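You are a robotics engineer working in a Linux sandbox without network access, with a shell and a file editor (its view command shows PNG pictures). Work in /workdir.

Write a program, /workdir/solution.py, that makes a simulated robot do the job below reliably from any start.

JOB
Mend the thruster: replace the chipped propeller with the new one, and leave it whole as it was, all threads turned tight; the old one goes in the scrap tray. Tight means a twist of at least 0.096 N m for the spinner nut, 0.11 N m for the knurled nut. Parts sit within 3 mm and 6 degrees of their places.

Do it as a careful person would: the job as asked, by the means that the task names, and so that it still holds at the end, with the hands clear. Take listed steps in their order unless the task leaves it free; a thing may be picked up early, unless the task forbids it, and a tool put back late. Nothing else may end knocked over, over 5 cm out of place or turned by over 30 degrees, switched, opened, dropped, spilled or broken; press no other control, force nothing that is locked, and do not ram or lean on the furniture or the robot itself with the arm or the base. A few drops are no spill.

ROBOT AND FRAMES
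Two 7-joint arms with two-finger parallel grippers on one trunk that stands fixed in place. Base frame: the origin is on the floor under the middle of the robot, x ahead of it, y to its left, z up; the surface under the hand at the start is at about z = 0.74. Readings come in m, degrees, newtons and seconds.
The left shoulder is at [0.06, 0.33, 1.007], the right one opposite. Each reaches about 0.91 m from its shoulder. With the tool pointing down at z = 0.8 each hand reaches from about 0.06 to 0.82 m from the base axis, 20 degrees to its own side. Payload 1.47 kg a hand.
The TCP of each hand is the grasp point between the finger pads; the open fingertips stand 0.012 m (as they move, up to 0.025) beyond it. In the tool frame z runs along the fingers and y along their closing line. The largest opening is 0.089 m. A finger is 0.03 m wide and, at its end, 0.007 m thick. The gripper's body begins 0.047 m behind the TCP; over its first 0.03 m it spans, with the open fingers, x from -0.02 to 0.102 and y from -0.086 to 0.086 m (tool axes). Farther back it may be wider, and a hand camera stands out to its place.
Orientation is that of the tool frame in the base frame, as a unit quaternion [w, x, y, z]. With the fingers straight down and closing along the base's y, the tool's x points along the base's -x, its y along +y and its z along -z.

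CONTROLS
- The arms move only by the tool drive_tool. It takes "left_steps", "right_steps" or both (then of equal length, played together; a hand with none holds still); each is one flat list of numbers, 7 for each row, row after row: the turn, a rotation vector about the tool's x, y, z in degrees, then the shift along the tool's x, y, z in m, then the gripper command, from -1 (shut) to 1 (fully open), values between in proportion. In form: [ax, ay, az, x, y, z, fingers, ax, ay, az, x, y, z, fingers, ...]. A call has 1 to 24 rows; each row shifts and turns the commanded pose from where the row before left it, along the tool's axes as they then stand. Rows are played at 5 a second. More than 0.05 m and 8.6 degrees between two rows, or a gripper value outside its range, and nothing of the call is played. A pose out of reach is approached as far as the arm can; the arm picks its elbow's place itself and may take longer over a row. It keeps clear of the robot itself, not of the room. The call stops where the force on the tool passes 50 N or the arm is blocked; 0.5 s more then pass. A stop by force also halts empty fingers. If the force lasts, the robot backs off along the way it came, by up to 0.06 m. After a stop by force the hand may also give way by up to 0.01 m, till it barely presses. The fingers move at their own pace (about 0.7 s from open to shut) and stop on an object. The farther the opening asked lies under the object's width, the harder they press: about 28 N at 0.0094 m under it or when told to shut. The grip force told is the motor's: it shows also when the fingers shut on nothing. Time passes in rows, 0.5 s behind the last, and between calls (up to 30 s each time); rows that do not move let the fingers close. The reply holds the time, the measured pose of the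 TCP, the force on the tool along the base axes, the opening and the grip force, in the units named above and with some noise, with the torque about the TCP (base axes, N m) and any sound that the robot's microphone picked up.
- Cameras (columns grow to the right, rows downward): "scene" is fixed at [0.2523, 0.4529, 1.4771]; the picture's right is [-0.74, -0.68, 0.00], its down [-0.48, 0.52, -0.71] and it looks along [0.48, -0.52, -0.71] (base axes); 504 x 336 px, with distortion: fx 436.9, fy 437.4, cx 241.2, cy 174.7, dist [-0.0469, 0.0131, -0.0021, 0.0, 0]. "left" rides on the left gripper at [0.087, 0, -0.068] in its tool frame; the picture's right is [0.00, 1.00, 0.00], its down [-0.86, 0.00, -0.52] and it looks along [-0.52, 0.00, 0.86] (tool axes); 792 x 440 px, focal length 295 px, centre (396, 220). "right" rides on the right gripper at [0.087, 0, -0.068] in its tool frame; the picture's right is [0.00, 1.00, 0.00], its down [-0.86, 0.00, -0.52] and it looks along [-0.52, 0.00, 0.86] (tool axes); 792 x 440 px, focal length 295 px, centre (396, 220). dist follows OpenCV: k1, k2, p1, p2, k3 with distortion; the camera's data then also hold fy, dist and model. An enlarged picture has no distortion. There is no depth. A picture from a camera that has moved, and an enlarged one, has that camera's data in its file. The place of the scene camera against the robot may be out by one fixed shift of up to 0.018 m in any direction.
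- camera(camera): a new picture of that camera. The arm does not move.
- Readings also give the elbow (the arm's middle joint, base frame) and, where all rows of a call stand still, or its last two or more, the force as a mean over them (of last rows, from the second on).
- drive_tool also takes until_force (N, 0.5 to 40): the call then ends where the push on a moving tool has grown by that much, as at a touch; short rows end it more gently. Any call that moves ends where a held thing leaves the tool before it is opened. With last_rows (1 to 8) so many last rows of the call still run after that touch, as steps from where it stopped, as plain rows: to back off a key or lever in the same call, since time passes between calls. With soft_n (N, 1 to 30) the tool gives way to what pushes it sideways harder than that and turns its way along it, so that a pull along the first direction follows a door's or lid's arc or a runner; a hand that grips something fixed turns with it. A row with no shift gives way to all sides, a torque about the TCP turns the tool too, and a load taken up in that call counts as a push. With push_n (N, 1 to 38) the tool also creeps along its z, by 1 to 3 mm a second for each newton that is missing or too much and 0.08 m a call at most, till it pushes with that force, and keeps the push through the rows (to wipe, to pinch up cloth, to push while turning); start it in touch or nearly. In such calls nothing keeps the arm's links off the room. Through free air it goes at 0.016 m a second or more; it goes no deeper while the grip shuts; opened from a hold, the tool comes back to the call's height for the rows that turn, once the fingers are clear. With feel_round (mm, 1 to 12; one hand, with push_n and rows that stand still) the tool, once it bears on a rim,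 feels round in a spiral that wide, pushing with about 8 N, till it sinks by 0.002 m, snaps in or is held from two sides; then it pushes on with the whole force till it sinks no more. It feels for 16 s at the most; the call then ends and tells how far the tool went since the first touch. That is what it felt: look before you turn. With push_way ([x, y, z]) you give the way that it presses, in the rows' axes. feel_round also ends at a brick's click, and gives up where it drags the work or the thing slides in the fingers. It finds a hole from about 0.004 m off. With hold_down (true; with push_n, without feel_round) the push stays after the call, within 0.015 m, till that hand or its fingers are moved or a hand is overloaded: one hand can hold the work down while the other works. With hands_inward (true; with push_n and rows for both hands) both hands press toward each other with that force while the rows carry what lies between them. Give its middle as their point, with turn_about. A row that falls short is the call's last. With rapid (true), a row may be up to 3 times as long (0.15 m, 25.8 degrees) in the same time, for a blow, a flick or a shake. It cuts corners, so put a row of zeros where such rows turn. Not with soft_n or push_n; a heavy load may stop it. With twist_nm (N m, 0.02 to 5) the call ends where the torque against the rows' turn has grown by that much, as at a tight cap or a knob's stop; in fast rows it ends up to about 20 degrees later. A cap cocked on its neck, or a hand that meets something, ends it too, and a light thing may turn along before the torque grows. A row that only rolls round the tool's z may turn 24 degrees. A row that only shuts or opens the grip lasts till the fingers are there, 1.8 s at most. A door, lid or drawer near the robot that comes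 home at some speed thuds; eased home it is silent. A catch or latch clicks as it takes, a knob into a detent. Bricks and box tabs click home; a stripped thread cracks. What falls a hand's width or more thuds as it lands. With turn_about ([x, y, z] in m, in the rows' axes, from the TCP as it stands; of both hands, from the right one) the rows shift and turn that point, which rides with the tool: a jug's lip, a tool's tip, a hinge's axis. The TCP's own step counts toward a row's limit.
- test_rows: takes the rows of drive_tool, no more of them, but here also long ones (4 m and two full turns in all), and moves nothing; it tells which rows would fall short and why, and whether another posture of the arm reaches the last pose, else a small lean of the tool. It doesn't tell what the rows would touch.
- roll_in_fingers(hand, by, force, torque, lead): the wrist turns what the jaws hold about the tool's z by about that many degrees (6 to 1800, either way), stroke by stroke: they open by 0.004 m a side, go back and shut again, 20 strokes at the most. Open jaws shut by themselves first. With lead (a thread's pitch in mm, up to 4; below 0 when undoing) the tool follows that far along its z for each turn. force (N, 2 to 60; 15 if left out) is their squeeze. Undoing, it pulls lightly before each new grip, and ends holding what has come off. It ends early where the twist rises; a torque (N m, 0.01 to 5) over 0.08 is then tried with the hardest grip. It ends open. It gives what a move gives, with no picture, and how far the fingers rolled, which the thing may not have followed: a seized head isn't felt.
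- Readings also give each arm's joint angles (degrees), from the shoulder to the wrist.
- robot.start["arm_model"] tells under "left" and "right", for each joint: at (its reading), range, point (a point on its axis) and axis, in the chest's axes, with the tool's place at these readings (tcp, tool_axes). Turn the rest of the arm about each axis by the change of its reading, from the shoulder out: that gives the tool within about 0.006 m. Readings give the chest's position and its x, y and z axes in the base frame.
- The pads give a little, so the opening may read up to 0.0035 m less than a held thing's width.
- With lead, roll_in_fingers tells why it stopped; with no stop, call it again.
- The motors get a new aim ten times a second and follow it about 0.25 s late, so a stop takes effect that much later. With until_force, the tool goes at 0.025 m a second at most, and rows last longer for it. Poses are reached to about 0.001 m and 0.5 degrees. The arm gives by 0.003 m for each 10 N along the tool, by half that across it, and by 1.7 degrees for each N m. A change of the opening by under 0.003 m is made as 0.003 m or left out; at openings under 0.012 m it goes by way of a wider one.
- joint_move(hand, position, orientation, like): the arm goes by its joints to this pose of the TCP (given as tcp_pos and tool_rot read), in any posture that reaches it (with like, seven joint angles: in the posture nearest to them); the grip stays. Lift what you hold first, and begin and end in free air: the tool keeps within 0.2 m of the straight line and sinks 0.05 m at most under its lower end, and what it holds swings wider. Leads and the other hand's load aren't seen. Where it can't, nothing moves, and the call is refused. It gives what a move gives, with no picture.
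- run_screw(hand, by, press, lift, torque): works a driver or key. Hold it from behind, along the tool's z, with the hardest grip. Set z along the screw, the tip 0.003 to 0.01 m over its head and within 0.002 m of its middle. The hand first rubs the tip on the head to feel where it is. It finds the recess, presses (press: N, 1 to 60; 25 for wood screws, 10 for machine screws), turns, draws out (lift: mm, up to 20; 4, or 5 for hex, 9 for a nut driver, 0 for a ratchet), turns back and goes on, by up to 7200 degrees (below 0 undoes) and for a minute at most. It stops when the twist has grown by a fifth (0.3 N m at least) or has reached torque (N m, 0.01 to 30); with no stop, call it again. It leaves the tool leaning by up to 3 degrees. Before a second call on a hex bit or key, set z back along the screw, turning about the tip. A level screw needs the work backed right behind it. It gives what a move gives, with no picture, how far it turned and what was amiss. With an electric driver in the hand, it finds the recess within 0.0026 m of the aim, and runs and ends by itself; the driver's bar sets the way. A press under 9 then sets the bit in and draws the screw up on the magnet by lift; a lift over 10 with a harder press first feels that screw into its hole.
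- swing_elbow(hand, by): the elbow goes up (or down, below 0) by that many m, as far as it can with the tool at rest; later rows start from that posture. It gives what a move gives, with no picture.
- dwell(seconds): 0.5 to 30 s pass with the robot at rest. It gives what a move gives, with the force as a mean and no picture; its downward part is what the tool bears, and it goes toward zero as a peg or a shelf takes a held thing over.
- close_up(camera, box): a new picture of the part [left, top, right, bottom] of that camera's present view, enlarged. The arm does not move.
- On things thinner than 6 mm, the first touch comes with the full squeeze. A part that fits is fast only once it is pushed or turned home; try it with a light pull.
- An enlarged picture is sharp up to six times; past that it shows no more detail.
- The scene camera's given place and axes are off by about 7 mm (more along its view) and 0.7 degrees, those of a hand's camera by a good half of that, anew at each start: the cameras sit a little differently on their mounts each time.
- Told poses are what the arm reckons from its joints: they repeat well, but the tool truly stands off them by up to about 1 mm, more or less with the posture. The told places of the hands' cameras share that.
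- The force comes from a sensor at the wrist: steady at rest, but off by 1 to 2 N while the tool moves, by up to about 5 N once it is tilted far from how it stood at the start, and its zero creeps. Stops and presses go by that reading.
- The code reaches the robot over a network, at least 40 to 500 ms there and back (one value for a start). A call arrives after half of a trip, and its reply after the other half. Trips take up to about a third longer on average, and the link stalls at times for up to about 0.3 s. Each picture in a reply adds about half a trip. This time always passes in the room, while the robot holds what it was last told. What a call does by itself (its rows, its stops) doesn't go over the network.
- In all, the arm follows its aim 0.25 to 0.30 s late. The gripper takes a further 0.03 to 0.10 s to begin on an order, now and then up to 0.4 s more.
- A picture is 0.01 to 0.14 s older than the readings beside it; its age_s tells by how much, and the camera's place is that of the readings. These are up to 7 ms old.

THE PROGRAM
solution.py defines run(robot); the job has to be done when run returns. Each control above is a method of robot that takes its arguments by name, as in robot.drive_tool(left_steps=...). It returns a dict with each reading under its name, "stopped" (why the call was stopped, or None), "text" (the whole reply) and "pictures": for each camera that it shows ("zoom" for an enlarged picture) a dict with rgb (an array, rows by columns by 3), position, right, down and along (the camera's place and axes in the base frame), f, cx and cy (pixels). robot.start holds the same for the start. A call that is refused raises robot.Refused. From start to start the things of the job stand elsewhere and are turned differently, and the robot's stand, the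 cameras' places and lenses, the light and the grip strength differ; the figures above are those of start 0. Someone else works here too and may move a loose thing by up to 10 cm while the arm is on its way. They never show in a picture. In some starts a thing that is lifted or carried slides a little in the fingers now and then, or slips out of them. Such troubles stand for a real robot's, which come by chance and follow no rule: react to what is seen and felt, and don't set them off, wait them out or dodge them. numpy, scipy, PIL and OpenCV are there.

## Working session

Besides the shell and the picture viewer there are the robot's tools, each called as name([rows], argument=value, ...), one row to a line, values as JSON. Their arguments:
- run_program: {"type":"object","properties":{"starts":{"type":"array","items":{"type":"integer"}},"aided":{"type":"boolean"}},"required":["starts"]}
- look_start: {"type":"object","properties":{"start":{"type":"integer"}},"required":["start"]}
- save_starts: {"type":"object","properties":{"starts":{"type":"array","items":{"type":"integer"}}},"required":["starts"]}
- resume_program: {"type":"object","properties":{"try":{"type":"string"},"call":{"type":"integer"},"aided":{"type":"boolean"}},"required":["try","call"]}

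Start 0 reads:
time_s: 0.0
left_tcp_pos: [0.3671, 0.1365, 1.0775]
left_tool_rot: [0.001, 0.0, 1.0, 0.0]
left_ft_force: [0.0, 0.0, 0.0]
left_moment: [0.0, 0.0, 0.0]
left_gripper_width: 0.0889
left_gripper_force: 0.1
left_joint angles: [63.7, -25.2, -24.7, 120.6, -10.4, 82.7, -137.6]
left_elbow: [0.0429, 0.413, 1.292]
right_tcp_pos: [0.3776, -0.1055, 1.1042]
right_tool_rot: [0.0, 0.001, 1.0, 0.0]
right_ft_force: [0.0, 0.0, 0.0]
right_moment: [0.0, 0.0, 0.0]
right_gripper_width: 0.0889
right_gripper_force: 0.0
right_joint angles: [46.2, -17.1, -9.0, 111.6, -2.7, 85.3, -142.1]
right_elbow: [0.041, -0.3621, 1.302]
chest position: [-0.0, 0.0001, 1.007]
chest axes: [[1.0, 0.0, 0.0], [0.0, 1.0, 0.0], [0.0, 0.0, 1.0]]
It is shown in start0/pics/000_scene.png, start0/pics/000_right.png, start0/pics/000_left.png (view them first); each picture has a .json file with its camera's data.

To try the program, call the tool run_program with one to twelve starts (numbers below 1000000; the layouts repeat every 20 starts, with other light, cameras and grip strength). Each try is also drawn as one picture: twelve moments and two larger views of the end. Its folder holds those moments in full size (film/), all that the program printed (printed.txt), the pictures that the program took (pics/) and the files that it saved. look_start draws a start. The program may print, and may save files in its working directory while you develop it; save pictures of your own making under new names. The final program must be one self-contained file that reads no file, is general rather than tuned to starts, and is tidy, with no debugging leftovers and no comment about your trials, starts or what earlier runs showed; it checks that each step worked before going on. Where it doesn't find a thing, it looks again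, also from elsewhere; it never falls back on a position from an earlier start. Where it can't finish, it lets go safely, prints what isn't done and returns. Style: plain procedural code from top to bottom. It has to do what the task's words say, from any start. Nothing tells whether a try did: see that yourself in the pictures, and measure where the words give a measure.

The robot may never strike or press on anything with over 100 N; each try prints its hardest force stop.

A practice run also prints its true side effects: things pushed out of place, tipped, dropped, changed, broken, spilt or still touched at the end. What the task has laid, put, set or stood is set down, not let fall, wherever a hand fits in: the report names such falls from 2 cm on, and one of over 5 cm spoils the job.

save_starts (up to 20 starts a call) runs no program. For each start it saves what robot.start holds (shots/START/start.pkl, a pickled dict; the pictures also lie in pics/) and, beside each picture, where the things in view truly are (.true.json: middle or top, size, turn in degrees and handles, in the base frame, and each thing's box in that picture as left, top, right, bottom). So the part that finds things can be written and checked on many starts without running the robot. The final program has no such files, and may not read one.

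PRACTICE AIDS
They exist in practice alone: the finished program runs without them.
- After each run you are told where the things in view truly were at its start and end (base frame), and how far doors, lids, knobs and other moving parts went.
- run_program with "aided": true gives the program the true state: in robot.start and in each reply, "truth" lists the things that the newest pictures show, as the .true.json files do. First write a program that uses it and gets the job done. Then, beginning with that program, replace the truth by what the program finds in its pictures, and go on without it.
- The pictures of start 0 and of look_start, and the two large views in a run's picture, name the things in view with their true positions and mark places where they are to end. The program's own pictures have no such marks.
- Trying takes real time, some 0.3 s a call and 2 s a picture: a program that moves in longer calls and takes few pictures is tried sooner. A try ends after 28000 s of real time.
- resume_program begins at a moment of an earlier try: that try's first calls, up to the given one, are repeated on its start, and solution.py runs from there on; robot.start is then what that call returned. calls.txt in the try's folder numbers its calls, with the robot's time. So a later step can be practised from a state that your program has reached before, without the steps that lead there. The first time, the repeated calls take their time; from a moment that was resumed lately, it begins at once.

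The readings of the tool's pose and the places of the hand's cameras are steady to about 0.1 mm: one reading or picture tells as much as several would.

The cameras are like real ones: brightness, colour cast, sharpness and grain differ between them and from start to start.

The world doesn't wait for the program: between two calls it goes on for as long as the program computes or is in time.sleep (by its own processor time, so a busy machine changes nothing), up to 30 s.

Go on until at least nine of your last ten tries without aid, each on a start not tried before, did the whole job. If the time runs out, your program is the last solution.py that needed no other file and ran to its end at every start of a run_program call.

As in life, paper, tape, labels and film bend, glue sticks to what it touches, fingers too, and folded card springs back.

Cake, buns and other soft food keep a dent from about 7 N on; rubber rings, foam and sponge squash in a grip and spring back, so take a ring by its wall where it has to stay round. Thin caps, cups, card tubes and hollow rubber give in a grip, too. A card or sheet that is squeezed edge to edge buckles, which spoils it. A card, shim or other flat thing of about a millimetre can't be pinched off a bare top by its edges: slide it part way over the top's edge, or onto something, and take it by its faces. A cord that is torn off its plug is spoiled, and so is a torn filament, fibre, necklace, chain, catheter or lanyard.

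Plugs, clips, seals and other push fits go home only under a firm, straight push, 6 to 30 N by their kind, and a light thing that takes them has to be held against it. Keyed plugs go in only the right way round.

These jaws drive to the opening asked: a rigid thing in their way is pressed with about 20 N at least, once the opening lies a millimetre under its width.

```bash
cd /workdir; ls -laR . | head -50; cat start0/pics/*.json; nproc; python3 -V
```

```text
.:
total 16
drwxr-xr-x  4 agent agent 4096 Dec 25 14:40 .
drwxr-xr-x 22 root  root  4096 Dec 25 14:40 ..
drwxr-xr-x  2 agent agent 4096 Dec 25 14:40 pics
drwxr-xr-x  3 agent agent 4096 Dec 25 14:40 start0

./pics:
total 8
drwxr-xr-x 2 agent agent 4096 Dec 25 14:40 .
drwxr-xr-x 4 agent agent 4096 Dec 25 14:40 ..

./start0:
total 12
drwxr-xr-x 3 agent agent 4096 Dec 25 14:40 .
drwxr-xr-x 4 agent agent 4096 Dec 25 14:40 ..
drwxr-xr-x 2 agent agent 4096 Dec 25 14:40 pics

./start0/pics:
total 1164
drwxr-xr-x 2 agent agent   4096 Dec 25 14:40 .
drwxr-xr-x 3 agent agent   4096 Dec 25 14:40 ..
-rw-r--r-- 1 agent agent    196 Jan  1  1970 000_left.json
-rw-r--r-- 1 agent agent 456808 Jan  1  1970 000_left.png
-rw-r--r-- 1 agent agent    196 Jan  1  1970 000_right.json
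-rw-r--r-- 1 agent agent 484991 Jan  1  1970 000_right.png
-rw-r--r-- 1 agent agent    275 Jan  1  1970 000_scene.json
-rw-r--r-- 1 agent agent 222679 Jan  1  1970 000_scene.png
{"position": [0.2801, 0.1359, 1.1452], "right": [0.0001, 1.0, -0.0007], "down": [0.8548, 0.0003, 0.5189], "along": [0.5189, -0.0007, -0.8548], "f": 295.4, "cx": 396.0, "cy": 220.0, "age_s": 0.048}{"position": [0.2914, -0.106, 1.1726], "right": [0.0009, 1.0, -0.0018], "down": [0.8555, 0.0001, 0.5178], "along": [0.5178, -0.0021, -0.8555], "f": 295.4, "cx": 396.0, "cy": 220.0, "age_s": 0.024}{"position": [0.2523, 0.4529, 1.4771], "right": [-0.7362, -0.6767, 0.0], "down": [-0.4773, 0.5192, -0.7089], "along": [0.4798, -0.5219, -0.7053], "f": 436.9, "cx": 241.2, "cy": 174.7, "fy": 437.4, "dist": [-0.0469, 0.0131, -0.0021, 0.0, 0], "model": "radial", "age_s": 0.089}2
Python 3.13.15
```

View /workdir/start0/pics/000_scene.png

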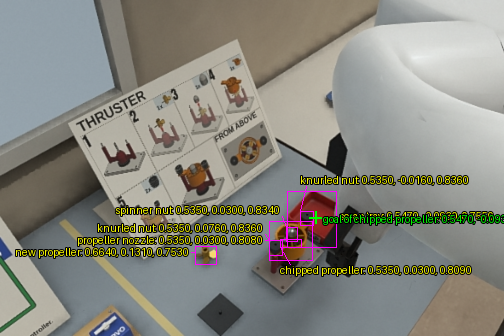

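View /workdir/start0/pics/000_right.png

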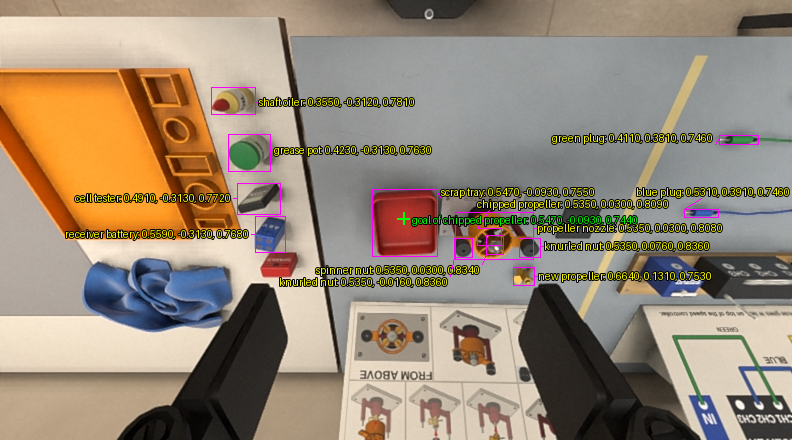

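View /workdir/start0/pics/000_left.png

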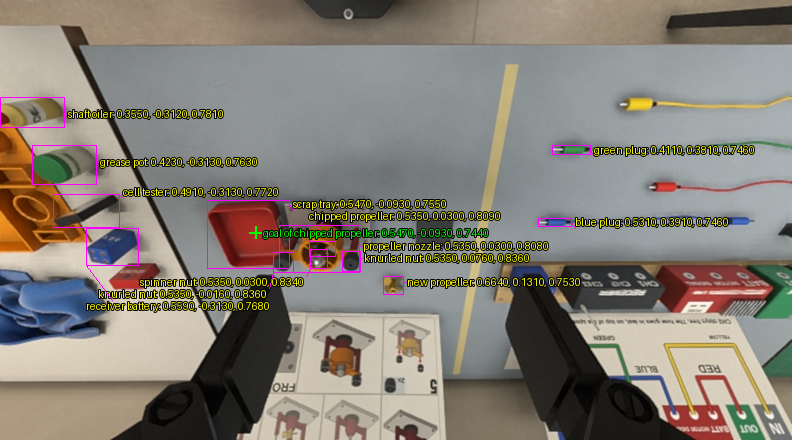

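save_starts(starts=[0,1,2,3,4,5,6,7,8,9,10,11,12,13,14,15,16,17,18,19])

```text
shots/0: start.pkl, pics/000_scene.true.json, pics/000_right.true.json, pics/000_left.true.json
shots/1: start.pkl, pics/000_scene.true.json, pics/000_right.true.json, pics/000_left.true.json
shots/2: start.pkl, pics/000_scene.true.json, pics/000_right.true.json, pics/000_left.true.json
shots/3: start.pkl, pics/000_scene.true.json, pics/000_right.true.json, pics/000_left.true.json
shots/4: start.pkl, pics/000_scene.true.json, pics/000_right.true.json, pics/000_left.true.json
shots/5: start.pkl, pics/000_scene.true.json, pics/000_right.true.json, pics/000_left.true.json
shots/6: start.pkl, pics/000_scene.true.json, pics/000_right.true.json, pics/000_left.true.json
shots/7: start.pkl, pics/000_scene.true.json, pics/000_right.true.json, pics/000_left.true.json
shots/8: start.pkl, pics/000_scene.true.json, pics/000_right.true.json, pics/000_left.true.json
shots/9: start.pkl, pics/000_scene.true.json, pics/000_right.true.json, pics/000_left.true.json
shots/10: start.pkl, pics/000_scene.true.json, pics/000_right.true.json, pics/000_left.true.json
shots/11: start.pkl, pics/000_scene.true.json, pics/000_right.true.json, pics/000_left.true.json
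shots/12: start.pkl, pics/000_scene.true.json, pics/000_right.true.json, pics/000_left.true.json
shots/13: start.pkl, pics/000_scene.true.json, pics/000_right.true.json, pics/000_left.true.json
shots/14: start.pkl, pics/000_scene.true.json, pics/000_right.true.json, pics/000_left.true.json
shots/15: start.pkl, pics/000_scene.true.json, pics/000_right.true.json, pics/000_left.true.json
shots/16: start.pkl, pics/000_scene.true.json, pics/000_right.true.json, pics/000_left.true.json
shots/17: start.pkl, pics/000_scene.true.json, pics/000_right.true.json, pics/000_left.true.json
shots/18: start.pkl, pics/000_scene.true.json, pics/000_right.true.json, pics/000_left.true.json
shots/19: start.pkl, pics/000_scene.true.json, pics/000_right.true.json, pics/000_left.true.json
```

```bash
cd /workdir; ls -R shots | head -40; cat shots/0/pics/*scene*.true.json; pip list 2>/dev/null
```

```text
shots:
0
1
10
11
12
13
14
15
16
17
18
19
2
3
4
5
6
7
8
9

shots/0:
pics
start.pkl

shots/0/pics:
000_left.json
000_left.png
000_left.true.json
000_right.json
000_right.png
000_right.true.json
000_scene.json
000_scene.png
000_scene.true.json

shots/1:
pics
start.pkl
{"time_s": 0.0, "things": [{"name": "new propeller", "centre": [0.664, 0.131, 0.753], "size": [0.037, 0.037, 0.026], "yaw": -85.0, "tilt": 0, "foot_top_z": [0.74, 0.766], "box": [195, 246, 216, 264]}, {"name": "propeller nozzle", "centre": [0.535, 0.03, 0.808], "size": [0.108, 0.058, 0.037], "yaw": -90.0, "tilt": 0, "foot_top_z": [0.79, 0.827], "box": [269, 221, 312, 260]}, {"name": "spinner nut", "centre": [0.535, 0.03, 0.834], "size": [0.02, 0.02, 0.024], "yaw": -90.0, "tilt": 0, "foot_top_z": [0.822, 0.846], "box": [286, 227, 297, 241]}, {"name": "knurled nut", "centre": [0.535, 0.076, 0.836], "size": [0.022, 0.022, 0.019], "yaw":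 -90.0, "tilt": 0, "foot_top_z": [0.827, 0.846], "box": [269, 240, 282, 255]}, {"name": "knurled nut", "centre": [0.535, -0.016, 0.836], "size": [0.022, 0.022, 0.019], "yaw": -90.0, "tilt": 0, "foot_top_z": [0.827, 0.846], "box": [300, 211, 313, 225]}, {"name": "chipped propeller", "centre": [0.535, 0.03, 0.809], "size": [0.037, 0.037, 0.026], "yaw": -90.0, "tilt": 0, "foot_top_z": [0.796, 0.822], "box": [280, 239, 301, 247]}, {"name": "scrap", "top": [0.547, -0.093, 0.744], "size": [0.104, 0.094], "yaw": -176.0}, {"name": "shaft oiler", "centre": [0.355, -0.312, 0.781], "size": [0.026, 0.026, 0.082], "yaw": -97.0, "tilt": 0, "foot_top_z": [0.74, 0.822]}, {"name": "scrap tray", "centre": [0.547, -0.093, 0.755], "size": [0.11, 0.1, 0.03], "yaw": -176.0, "tilt": 0, "foot_top_z": [0.74, 0.77], "box": [287, 191, 336, 247]}, {"name": "grease pot", "centre": [0.423, -0.313, 0.763], "size": [0.039, 0.039, 0.047], "yaw": -83.0, "tilt": 0, "foot_top_z": [0.74, 0.787]}, {"name": "cell tester", "centre": [0.491, -0.313, 0.772], "size": [0.04, 0.013, 0.064], "yaw": -76.0, "tilt": 0, "foot_top_z": [0.74, 0.804]}, {"name": "green plug", "centre": [0.411, 0.381, 0.746], "size": [0.013, 0.013, 0.052], "yaw": -179.0, "tilt": 90, "foot_top_z": [0.739, 0.754]}, {"name": "receiver battery", "centre": [0.559, -0.313, 0.768], "size": [0.03, 0.03, 0.056], "yaw": -104.0, "tilt": 0, "foot_top_z": [0.74, 0.796]}, {"name": "blue plug", "centre": [0.531, 0.391, 0.746], "size": [0.013, 0.013, 0.052], "yaw": -179.0, "tilt": 90, "foot_top_z": [0.739, 0.754]}]}
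```

```bash
cd /workdir; cat > /tmp/a.py <<'E'
import json,pickle,numpy as np
from PIL import Image
for s in range(20):
    st=pickle.load(open(f'shots/{s}/start.pkl','rb'))
    th={}
    for c in ['scene','left','right']:
        for t in json.load(open(f'shots/{s}/pics/000_{c}.true.json'))['things']:
            th[(t['name'],tuple(t.get('centre',t.get('top'))))]=t
    print(s, st['left_tcp_pos'],st['right_tcp_pos'],st['pictures']['scene']['position'], st['chest position'] if 'chest position' in st else '')
    for k,t in th.items():
        if any(w in k[0] for w in ['prop','nut','scrap tray']): print('    ',k,t['size'],t['yaw'],t.get('foot_top_z'))
st=pickle.load(open(f'shots/0/start.pkl','rb'))
for k,v in st.items():
    if k!='pictures': print(k,v)
for c in ['scene','left','right']:
    ims=[Image.open(f'shots/{s}/pics/000_{c}.png') for s in range(20)]
    w,h=ims[0].size
    if c!='scene': w,h=w*2//3,h*2//3
    M=Image.new('RGB',(w*4,h*5))
    for i,im in enumerate(ims): M.paste(im.resize((w,h)),(i%4*w,i//4*h))
    M.save(f'/tmp/m_{c}.png')
E
python3 /tmp/a.py; python3 -c "import cv2,scipy,numpy;print(cv2.__version__,scipy.__version__,numpy.__version__)"; python3 -c "import matplotlib"; python3 -c "import mujoco"; which gcc
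```

```text
0 [0.3671, 0.1365, 1.0775] [0.3776, -0.1055, 1.1042] [0.2523 0.4529 1.4771] [-0.0, 0.0001, 1.007]
     ('new propeller', (0.664, 0.131, 0.753)) [0.037, 0.037, 0.026] -85.0 [0.74, 0.766]
     ('propeller nozzle', (0.535, 0.03, 0.808)) [0.108, 0.058, 0.037] -90.0 [0.79, 0.827]
     ('spinner nut', (0.535, 0.03, 0.834)) [0.02, 0.02, 0.024] -90.0 [0.822, 0.846]
     ('knurled nut', (0.535, 0.076, 0.836)) [0.022, 0.022, 0.019] -90.0 [0.827, 0.846]
     ('knurled nut', (0.535, -0.016, 0.836)) [0.022, 0.022, 0.019] -90.0 [0.827, 0.846]
     ('chipped propeller', (0.535, 0.03, 0.809)) [0.037, 0.037, 0.026] -90.0 [0.796, 0.822]
     ('scrap tray', (0.547, -0.093, 0.755)) [0.11, 0.1, 0.03] -176.0 [0.74, 0.77]
1 [0.3797, 0.0957, 1.0612] [0.3845, -0.2572, 1.0884] [ 0.1796 -0.9257  1.6518] [0.0001, 0.0, 1.0069]
     ('new propeller', (0.479, -0.013, 0.753)) [0.037, 0.037, 0.026] 108.0 [0.74, 0.766]
     ('propeller nozzle', (0.535, -0.12, 0.808)) [0.108, 0.058, 0.037] -90.0 [0.79, 0.827]
     ('spinner nut', (0.535, -0.12, 0.834)) [0.02, 0.02, 0.024] -90.0 [0.822, 0.846]
     ('knurled nut', (0.535, -0.074, 0.836)) [0.022, 0.022, 0.019] -90.0 [0.827, 0.846]
     ('knurled nut', (0.535, -0.166, 0.836)) [0.022, 0.022, 0.019] -90.0 [0.827, 0.846]
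     ('chipped propeller', (0.535, -0.12, 0.809)) [0.037, 0.037, 0.026] -90.0 [0.796, 0.822]
     ('scrap tray', (0.555, -0.29, 0.755)) [0.11, 0.1, 0.03] -90.0 [0.74, 0.77]
2 [0.4497, 0.1102, 1.0511] [0.391, -0.2475, 1.0588] [ 0.185  -0.0063  1.6814] [-0.0002, 0.0001, 1.007]
     ('new propeller', (0.392, 0.172, 0.753)) [0.037, 0.037, 0.026] 45.0 [0.74, 0.766]
     ('propeller nozzle', (0.485, -0.07, 0.808)) [0.108, 0.058, 0.037] -90.0 [0.79, 0.827]
     ('spinner nut', (0.485, -0.07, 0.834)) [0.02, 0.02, 0.024] -90.0 [0.822, 0.846]
     ('knurled nut', (0.485, -0.024, 0.836)) [0.022, 0.022, 0.019] -90.0 [0.827, 0.846]
     ('knurled nut', (0.485, -0.116, 0.836)) [0.022, 0.022, 0.019] -90.0 [0.827, 0.846]
     ('chipped propeller', (0.485, -0.07, 0.809)) [0.037, 0.037, 0.026] -90.0 [0.796, 0.822]
     ('scrap tray', (0.482, -0.203, 0.755)) [0.11, 0.1, 0.03] 14.0 [0.74, 0.77]
3 [0.3745, 0.1134, 1.1319] [0.3621, -0.1485, 1.1116] [ 0.2891 -0.4589  1.5344] [-0.0001, 0.0, 1.007]
     ('new propeller', (0.582, 0.063, 0.753)) [0.037, 0.037, 0.026] -25.0 [0.74, 0.766]
     ('propeller nozzle', (0.485, -0.02, 0.808)) [0.108, 0.058, 0.037] -90.0 [0.79, 0.827]
     ('spinner nut', (0.485, -0.02, 0.834)) [0.02, 0.02, 0.024] -90.0 [0.822, 0.846]
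     ('knurled nut', (0.485, 0.026, 0.836)) [0.022, 0.022, 0.019] -90.0 [0.827, 0.846]
     ('knurled nut', (0.485, -0.066, 0.836)) [0.022, 0.022, 0.019] -90.0 [0.827, 0.846]
     ('chipped propeller', (0.485, -0.02, 0.809)) [0.037, 0.037, 0.026] -90.0 [0.796, 0.822]
     ('scrap tray', (0.476, -0.142, 0.755)) [0.11, 0.1, 0.03] -6.0 [0.74, 0.77]
4 [0.4091, 0.2164, 1.0976] [0.3634, -0.1472, 1.1162] [0.0353 0.6171 1.329 ] [-0.0, 0.0001, 1.007]
     ('new propeller', (0.412, 0.028, 0.753)) [0.037, 0.037, 0.026] 11.0 [0.74, 0.766]
     ('propeller nozzle', (0.485, 0.08, 0.808)) [0.108, 0.058, 0.037] -90.0 [0.79, 0.827]
     ('spinner nut', (0.485, 0.08, 0.834)) [0.02, 0.02, 0.024] -90.0 [0.822, 0.846]
     ('knurled nut', (0.485, 0.126, 0.836)) [0.022, 0.022, 0.019] -90.0 [0.827, 0.846]
     ('knurled nut', (0.485, 0.034, 0.836)) [0.022, 0.022, 0.019] -90.0 [0.827, 0.846]
     ('chipped propeller', (0.485, 0.08, 0.809)) [0.037, 0.037, 0.026] -90.0 [0.796, 0.822]
     ('scrap tray', (0.505, -0.09, 0.755)) [0.11, 0.1, 0.03] -90.0 [0.74, 0.77]
5 [0.4333, 0.1626, 1.027] [0.4271, -0.1782, 1.0779] [ 0.359  -0.5505  1.4883] [-0.0001, -0.0001, 1.007]
     ('new propeller', (0.376, 0.115, 0.753)) [0.037, 0.037, 0.026] -86.0 [0.74, 0.766]
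     ('propeller nozzle', (0.535, 0.03, 0.808)) [0.108, 0.058, 0.037] -90.0 [0.79, 0.827]
     ('spinner nut', (0.535, 0.03, 0.834)) [0.02, 0.02, 0.024] -90.0 [0.822, 0.846]
     ('knurled nut', (0.535, 0.076, 0.836)) [0.022, 0.022, 0.019] -90.0 [0.827, 0.846]
     ('knurled nut', (0.535, -0.016, 0.836)) [0.022, 0.022, 0.019] -90.0 [0.827, 0.846]
     ('chipped propeller', (0.535, 0.03, 0.809)) [0.037, 0.037, 0.026] -90.0 [0.796, 0.822]
     ('scrap tray', (0.501, -0.11, 0.755)) [0.11, 0.1, 0.03] -154.0 [0.74, 0.77]
6 [0.3498, 0.1761, 1.1217] [0.3825, -0.084, 1.0909] [ 0.2228 -0.5802  1.3385] [0.0, 0.0001, 1.0071]
     ('new propeller', (0.381, 0.131, 0.753)) [0.037, 0.037, 0.026] -29.0 [0.74, 0.766]
     ('propeller nozzle', (0.485, 0.08, 0.808)) [0.108, 0.058, 0.037] -90.0 [0.79, 0.827]
     ('spinner nut', (0.485, 0.08, 0.834)) [0.02, 0.02, 0.024] -90.0 [0.822, 0.846]
     ('knurled nut', (0.485, 0.126, 0.836)) [0.022, 0.022, 0.019] -90.0 [0.827, 0.846]
     ('knurled nut', (0.485, 0.034, 0.836)) [0.022, 0.022, 0.019] -90.0 [0.827, 0.846]
     ('chipped propeller', (0.485, 0.08, 0.809)) [0.037, 0.037, 0.026] -90.0 [0.796, 0.822]
     ('scrap tray', (0.505, -0.09, 0.755)) [0.11, 0.1, 0.03] -90.0 [0.74, 0.77]
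7 [0.4192, 0.1974, 1.0899] [0.3753, -0.1123, 1.0825] [0.3129 0.6025 1.4139] [-0.0, 0.0001, 1.007]
     ('new propeller', (0.653, 0.246, 0.753)) [0.037, 0.037, 0.026] -1.0 [0.74, 0.766]
     ('propeller nozzle', (0.535, 0.03, 0.808)) [0.108, 0.058, 0.037] -90.0 [0.79, 0.827]
     ('spinner nut', (0.535, 0.03, 0.834)) [0.02, 0.02, 0.024] -90.0 [0.822, 0.846]
     ('knurled nut', (0.535, 0.076, 0.836)) [0.022, 0.022, 0.019] -90.0 [0.827, 0.846]
     ('knurled nut', (0.535, -0.016, 0.836)) [0.022, 0.022, 0.019] -90.0 [0.827, 0.846]
     ('chipped propeller', (0.535, 0.03, 0.809)) [0.037, 0.037, 0.026] -90.0 [0.796, 0.822]
     ('scrap tray', (0.513, -0.102, 0.755)) [0.11, 0.1, 0.03] 154.0 [0.74, 0.77]
8 [0.4141, 0.2059, 1.0918] [0.42, -0.1947, 1.0803] [0.1254 0.5786 1.334 ] [0.0, -0.0, 1.0071]
     ('new propeller', (0.451, 0.102, 0.753)) [0.037, 0.037, 0.026] -149.0 [0.74, 0.766]
     ('propeller nozzle', (0.535, 0.03, 0.808)) [0.108, 0.058, 0.037] -90.0 [0.79, 0.827]
     ('spinner nut', (0.535, 0.03, 0.834)) [0.02, 0.02, 0.024] -90.0 [0.822, 0.846]
     ('knurled nut', (0.535, 0.076, 0.836)) [0.022, 0.022, 0.019] -90.0 [0.827, 0.846]
     ('knurled nut', (0.535, -0.016, 0.836)) [0.022, 0.022, 0.019] -90.0 [0.827, 0.846]
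     ('chipped propeller', (0.535, 0.03, 0.809)) [0.037, 0.037, 0.026] -90.0 [0.796, 0.822]
     ('scrap tray', (0.555, -0.14, 0.755)) [0.11, 0.1, 0.03] -90.0 [0.74, 0.77]
9 [0.3775, 0.1045, 1.1063] [0.4192, -0.1956, 1.0401] [0.2498 0.6207 1.3011] [0.0, 0.0002, 1.0072]
     ('new propeller', (0.547, 0.128, 0.753)) [0.037, 0.037, 0.026] -123.0 [0.74, 0.767]
     ('propeller nozzle', (0.485, -0.02, 0.808)) [0.108, 0.058, 0.037] -90.0 [0.79, 0.827]
     ('spinner nut', (0.485, -0.02, 0.834)) [0.02, 0.02, 0.024] -90.0 [0.822, 0.846]
     ('knurled nut', (0.485, 0.026, 0.836)) [0.022, 0.022, 0.019] -90.0 [0.827, 0.846]
     ('knurled nut', (0.485, -0.066, 0.836)) [0.022, 0.022, 0.019] -90.0 [0.827, 0.846]
     ('chipped propeller', (0.485, -0.02, 0.809)) [0.037, 0.037, 0.026] -90.0 [0.796, 0.822]
     ('scrap tray', (0.529, -0.146, 0.755)) [0.11, 0.1, 0.03] -153.0 [0.74, 0.77]
10 [0.4252, 0.1824, 1.0395] [0.4047, -0.2249, 1.0859] [ 0.3457 -0.5776  1.4479] [-0.0001, -0.0, 1.0069]
     ('new propeller', (0.519, 0.064, 0.753)) [0.037, 0.037, 0.026] -71.0 [0.74, 0.766]
     ('propeller nozzle', (0.585, -0.02, 0.808)) [0.108, 0.058, 0.037] -90.0 [0.79, 0.827]
     ('spinner nut', (0.585, -0.02, 0.834)) [0.02, 0.02, 0.024] -90.0 [0.822, 0.846]
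     ('knurled nut', (0.585, 0.026, 0.836)) [0.022, 0.022, 0.019] -90.0 [0.827, 0.846]
     ('knurled nut', (0.585, -0.066, 0.836)) [0.022, 0.022, 0.019] -90.0 [0.827, 0.846]
     ('chipped propeller', (0.585, -0.02, 0.809)) [0.037, 0.037, 0.026] -90.0 [0.796, 0.822]
     ('scrap tray', (0.649, -0.142, 0.755)) [0.11, 0.1, 0.03] 16.0 [0.74, 0.77]
11 [0.3964, 0.2389, 1.0838] [0.4371, -0.1513, 1.024] [0.0839 0.619  1.1621] [0.0001, 0.0001, 1.007]
     ('new propeller', (0.539, 0.148, 0.754)) [0.037, 0.037, 0.026] -107.0 [0.736, 0.773]
     ('propeller nozzle', (0.485, 0.08, 0.808)) [0.108, 0.058, 0.037] -90.0 [0.79, 0.827]
     ('spinner nut', (0.485, 0.08, 0.834)) [0.02, 0.02, 0.024] -90.0 [0.822, 0.846]
     ('knurled nut', (0.485, 0.126, 0.836)) [0.022, 0.022, 0.019] -90.0 [0.827, 0.846]
     ('knurled nut', (0.485, 0.034, 0.836)) [0.022, 0.022, 0.019] -90.0 [0.827, 0.846]
     ('chipped propeller', (0.485, 0.08, 0.809)) [0.037, 0.037, 0.026] -90.0 [0.796, 0.822]
     ('scrap tray', (0.505, -0.09, 0.755)) [0.11, 0.1, 0.03] -90.0 [0.74, 0.77]
12 [0.42, 0.194, 1.0252] [0.3662, -0.1386, 1.0931] [0.2565 0.021  1.6689] [0.0001, 0.0, 1.0069]
     ('new propeller', (0.465, 0.041, 0.753)) [0.037, 0.037, 0.026] 106.0 [0.74, 0.766]
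     ('propeller nozzle', (0.535, 0.03, 0.808)) [0.108, 0.058, 0.037] -90.0 [0.79, 0.827]
     ('spinner nut', (0.535, 0.03, 0.834)) [0.02, 0.02, 0.024] -90.0 [0.822, 0.846]
     ('knurled nut', (0.535, 0.076, 0.836)) [0.022, 0.022, 0.019] -90.0 [0.827, 0.846]
     ('knurled nut', (0.535, -0.016, 0.836)) [0.022, 0.022, 0.019] -90.0 [0.827, 0.846]
     ('chipped propeller', (0.535, 0.03, 0.809)) [0.037, 0.037, 0.026] -90.0 [0.796, 0.822]
     ('scrap tray', (0.511, -0.111, 0.755)) [0.11, 0.1, 0.03] 7.0 [0.74, 0.77]
13 [0.3321, 0.2078, 1.1311] [0.3746, -0.1141, 1.0972] [0.2324 0.5495 1.5196] [-0.0001, 0.0, 1.007]
     ('new propeller', (0.573, 0.227, 0.753)) [0.037, 0.037, 0.026] -163.0 [0.74, 0.766]
     ('propeller nozzle', (0.485, 0.03, 0.808)) [0.108, 0.058, 0.037] -90.0 [0.79, 0.827]
     ('spinner nut', (0.485, 0.03, 0.834)) [0.02, 0.02, 0.024] -90.0 [0.822, 0.846]
     ('knurled nut', (0.485, 0.076, 0.836)) [0.022, 0.022, 0.019] -90.0 [0.827, 0.846]
     ('knurled nut', (0.485, -0.016, 0.836)) [0.022, 0.022, 0.019] -90.0 [0.827, 0.846]
     ('chipped propeller', (0.485, 0.03, 0.809)) [0.037, 0.037, 0.026] -90.0 [0.796, 0.822]
     ('scrap tray', (0.394, -0.058, 0.755)) [0.11, 0.1, 0.03] -159.0 [0.74, 0.77]
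14 [0.4506, 0.1063, 1.0297] [0.493, -0.3271, 1.0396] [ 0.2534 -0.1525  1.6464] [-0.0, 0.0001, 1.0069]
     ('new propeller', (0.564, 0.042, 0.753)) [0.037, 0.037, 0.026] -29.0 [0.74, 0.766]
     ('propeller nozzle', (0.535, -0.07, 0.808)) [0.108, 0.058, 0.037] -90.0 [0.79, 0.827]
     ('spinner nut', (0.535, -0.07, 0.834)) [0.02, 0.02, 0.024] -90.0 [0.822, 0.846]
     ('knurled nut', (0.535, -0.024, 0.836)) [0.022, 0.022, 0.019] -90.0 [0.827, 0.846]
     ('knurled nut', (0.535, -0.116, 0.836)) [0.022, 0.022, 0.019] -90.0 [0.827, 0.846]
     ('chipped propeller', (0.535, -0.07, 0.809)) [0.037, 0.037, 0.026] -90.0 [0.796, 0.822]
     ('scrap tray', (0.555, -0.24, 0.755)) [0.11, 0.1, 0.03] -90.0 [0.74, 0.77]
15 [0.3898, 0.0369, 1.0984] [0.4388, -0.4056, 1.0605] [0.3838 0.2812 1.5897] [0.0002, -0.0002, 1.0069]
     ('new propeller', (0.457, -0.148, 0.753)) [0.037, 0.037, 0.026] -142.0 [0.74, 0.766]
     ('propeller nozzle', (0.535, -0.12, 0.808)) [0.108, 0.058, 0.037] -90.0 [0.79, 0.827]
     ('spinner nut', (0.535, -0.12, 0.834)) [0.02, 0.02, 0.024] -90.0 [0.822, 0.846]
     ('knurled nut', (0.535, -0.074, 0.836)) [0.022, 0.022, 0.019] -90.0 [0.827, 0.846]
     ('knurled nut', (0.535, -0.166, 0.836)) [0.022, 0.022, 0.019] -90.0 [0.827, 0.846]
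     ('chipped propeller', (0.535, -0.12, 0.809)) [0.037, 0.037, 0.026] -90.0 [0.796, 0.822]
     ('scrap tray', (0.53, -0.251, 0.755)) [0.11, 0.1, 0.03] -173.0 [0.74, 0.77]
16 [0.3852, 0.0737, 1.0785] [0.3518, -0.1715, 1.1311] [ 0.1913 -0.4928  1.5181] [0.0001, -0.0001, 1.0069]
     ('new propeller', (0.642, 0.006, 0.753)) [0.037, 0.037, 0.026] 89.0 [0.74, 0.766]
     ('propeller nozzle', (0.535, -0.07, 0.808)) [0.108, 0.058, 0.037] -90.0 [0.79, 0.827]
     ('spinner nut', (0.535, -0.07, 0.834)) [0.02, 0.02, 0.024] -90.0 [0.822, 0.846]
     ('knurled nut', (0.535, -0.024, 0.836)) [0.022, 0.022, 0.019] -90.0 [0.827, 0.846]
     ('knurled nut', (0.535, -0.116, 0.836)) [0.022, 0.022, 0.019] -90.0 [0.827, 0.846]
     ('chipped propeller', (0.535, -0.07, 0.809)) [0.037, 0.037, 0.026] -90.0 [0.796, 0.822]
     ('scrap tray', (0.487, -0.189, 0.755)) [0.11, 0.1, 0.03] 149.0 [0.74, 0.77]
17 [0.3818, 0.0864, 1.0635] [0.3764, -0.2682, 1.0736] [ 0.2757 -0.6967  1.3837] [-0.0001, 0.0, 1.0072]
     ('new propeller', (0.572, -0.042, 0.753)) [0.037, 0.037, 0.026] 69.0 [0.74, 0.766]
     ('propeller nozzle', (0.485, -0.12, 0.808)) [0.108, 0.058, 0.037] -90.0 [0.79, 0.827]
     ('spinner nut', (0.485, -0.12, 0.834)) [0.02, 0.02, 0.024] -90.0 [0.822, 0.846]
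     ('knurled nut', (0.485, -0.074, 0.836)) [0.022, 0.022, 0.019] -90.0 [0.827, 0.846]
     ('knurled nut', (0.485, -0.166, 0.836)) [0.022, 0.022, 0.019] -90.0 [0.827, 0.846]
     ('chipped propeller', (0.485, -0.12, 0.809)) [0.037, 0.037, 0.026] -90.0 [0.796, 0.822]
     ('scrap tray', (0.444, -0.243, 0.755)) [0.11, 0.1, 0.03] -98.0 [0.74, 0.77]
18 [0.4856, 0.0759, 1.082] [0.4034, -0.3064, 1.047] [ 0.3131 -0.1446  1.6933] [-0.0, -0.0, 1.0069]
     ('new propeller', (0.603, -0.126, 0.753)) [0.037, 0.037, 0.026] 81.0 [0.74, 0.766]
     ('propeller nozzle', (0.485, -0.07, 0.808)) [0.108, 0.058, 0.037] -90.0 [0.79, 0.827]
     ('spinner nut', (0.485, -0.07, 0.834)) [0.02, 0.02, 0.024] -90.0 [0.822, 0.846]
     ('knurled nut', (0.485, -0.024, 0.836)) [0.022, 0.022, 0.019] -90.0 [0.827, 0.846]
     ('knurled nut', (0.485, -0.116, 0.836)) [0.022, 0.022, 0.019] -90.0 [0.827, 0.846]
     ('chipped propeller', (0.485, -0.07, 0.809)) [0.037, 0.037, 0.026] -90.0 [0.796, 0.822]
     ('scrap tray', (0.47, -0.2, 0.755)) [0.11, 0.1, 0.03] 9.0 [0.74, 0.77]
19 [0.3733, 0.119, 1.1036] [0.4333, -0.1636, 1.0721] [0.2425 0.7741 1.685 ] [-0.0001, 0.0001, 1.0072]
     ('new propeller', (0.707, 0.196, 0.753)) [0.037, 0.037, 0.026] -74.0 [0.74, 0.766]
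     ('propeller nozzle', (0.585, -0.02, 0.808)) [0.108, 0.058, 0.037] -90.0 [0.79, 0.827]
     ('spinner nut', (0.585, -0.02, 0.834)) [0.02, 0.02, 0.024] -90.0 [0.822, 0.846]
     ('knurled nut', (0.585, 0.026, 0.836)) [0.022, 0.022, 0.019] -90.0 [0.827, 0.846]
     ('knurled nut', (0.585, -0.066, 0.836)) [0.022, 0.022, 0.019] -90.0 [0.827, 0.846]
     ('chipped propeller', (0.585, -0.02, 0.809)) [0.037, 0.037, 0.026] -90.0 [0.796, 0.822]
     ('scrap tray', (0.605, -0.19, 0.755)) [0.11, 0.1, 0.03] -90.0 [0.74, 0.77]
stopped None
text time_s: 0.0
left_tcp_pos: [0.3671, 0.1365, 1.0775]
left_tool_rot: [0.001, 0.0, 1.0, 0.0]
left_ft_force: [0.0, 0.0, 0.0]
left_moment: [0.0, 0.0, 0.0]
left_gripper_width: 0.0889
left_gripper_force: 0.1
left_joint angles: [63.7, -25.2, -24.7, 120.6, -10.4, 82.7, -137.6]
left_elbow: [0.0429, 0.413, 1.292]
right_tcp_pos: [0.3776, -0.1055, 1.1042]
right_tool_rot: [0.0, 0.001, 1.0, 0.0]
right_ft_force: [0.0, 0.0, 0.0]
right_moment: [0.0, 0.0, 0.0]
right_gripper_width: 0.0889
right_gripper_force: 0.0
right_joint angles: [46.2, -17.1, -9.0, 111.6, -2.7, 85.3, -142.1]
right_elbow: [0.041, -0.3621, 1.302]
chest position: [-0.0, 0.0001, 1.007]
chest axes: [[1.0, 0.0, 0.0], [0.0, 1.0, 0.0], [0.0, 0.0, 1.0]]
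time_s 0.0
left_tcp_pos [0.3671, 0.1365, 1.0775]
left_tool_rot [0.001, 0.0, 1.0, 0.0]
left_ft_force [0.0, 0.0, 0.0]
left_moment [0.0, 0.0, 0.0]
left_gripper_width 0.0889
left_gripper_force 0.1
left_joint angles [63.7, -25.2, -24.7, 120.6, -10.4, 82.7, -137.6]
left_elbow [0.0429, 0.413, 1.292]
right_tcp_pos [0.3776, -0.1055, 1.1042]
right_tool_rot [0.0, 0.001, 1.0, 0.0]
right_ft_force [0.0, 0.0, 0.0]
right_moment [0.0, 0.0, 0.0]
right_gripper_width 0.0889
right_gripper_force 0.0
right_joint angles [46.2, -17.1, -9.0, 111.6, -2.7, 85.3, -142.1]
right_elbow [0.041, -0.3621, 1.302]
chest position [-0.0, 0.0001, 1.007]
chest axes [[1.0, 0.0, 0.0], [0.0, 1.0, 0.0], [0.0, 0.0, 1.0]]
arm_model {'left': {'at': [63.71, -25.23, -24.71, 120.6, -10.4, 82.66, -137.55], 'range': [[-175.0, 175.0], [-116.0, 118.0], [-175.0, 175.0], [-3.0, 181.0], [-175.0, 175.0], [-95.0, 178.0], [-175.0, 175.0]], 'point': [[0.06, 0.33, 0.0], [0.06, 0.33, 0.0], [0.0047, 0.442, 0.2651], [0.0435, 0.413, 0.2854], [0.3108, 0.1875, 0.3174], [0.3108, 0.1875, 0.3174], [0.3669, 0.1362, 0.2204]], 'axis': [[0.0, 0.0, -1.0], [0.8966, 0.4429, 0.0], [0.1888, -0.3821, -0.9046], [0.6469, 0.7414, -0.1782], [-0.732, 0.6693, 0.1273], [0.6749, 0.7379, 0.0009], [-0.0009, -0.0004, 1.0]], 'slides': [False, False, False, False, False, False, False], 'tcp': [0.3671, 0.1363, 0.0707], 'tool_axes': [[-1.0, -0.0001, -0.0009], [-0.0001, 1.0, 0.0004], [0.0009, 0.0004, -1.0]]}, 'right': {'at': [46.16, -17.11, -8.99, 111.65, -2.66, 85.29, -142.15], 'range': [[-175.0, 175.0], [-116.0, 118.0], [-175.0, 175.0], [-3.0, 181.0], [-175.0, 175.0], [-95.0, 178.0], [-175.0, 175.0]], 'point': [[0.06, -0.33, 0.0], [0.06, -0.33, 0.0], [0.0003, -0.3922, 0.28], [0.0405, -0.3621, 0.2953], [0.3175, -0.1519, 0.3442], [0.3175, -0.1519, 0.3442], [0.3776, -0.1054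, 0.2471]], 'axis': [[0.0, 0.0, 1.0], [-0.7213, 0.6927, 0.0], [-0.2038, -0.2122, 0.9557], [-0.609, 0.7918, 0.046], [0.7877, 0.6106, -0.0825], [-0.6127, 0.7903, -0.0003], [-0.0002, -0.0005, -1.0]], 'slides': [False, False, False, False, False, False, False], 'tcp': [0.3776, -0.1055, 0.0973], 'tool_axes': [[-1.0, 0.0012, 0.0002], [0.0012, 1.0, -0.0005], [-0.0002, -0.0005, -1.0]]}}
4.12.0 1.16.1 2.3.5Traceback (most recent call last):
  File "<string>", line 1, in <module>
    import matplotlib
ModuleNotFoundError: No module named 'matplotlib'
which: no gcc in (/usr/local/sbin:/usr/local/bin:/usr/sbin:/usr/bin:/sbin:/bin)
```

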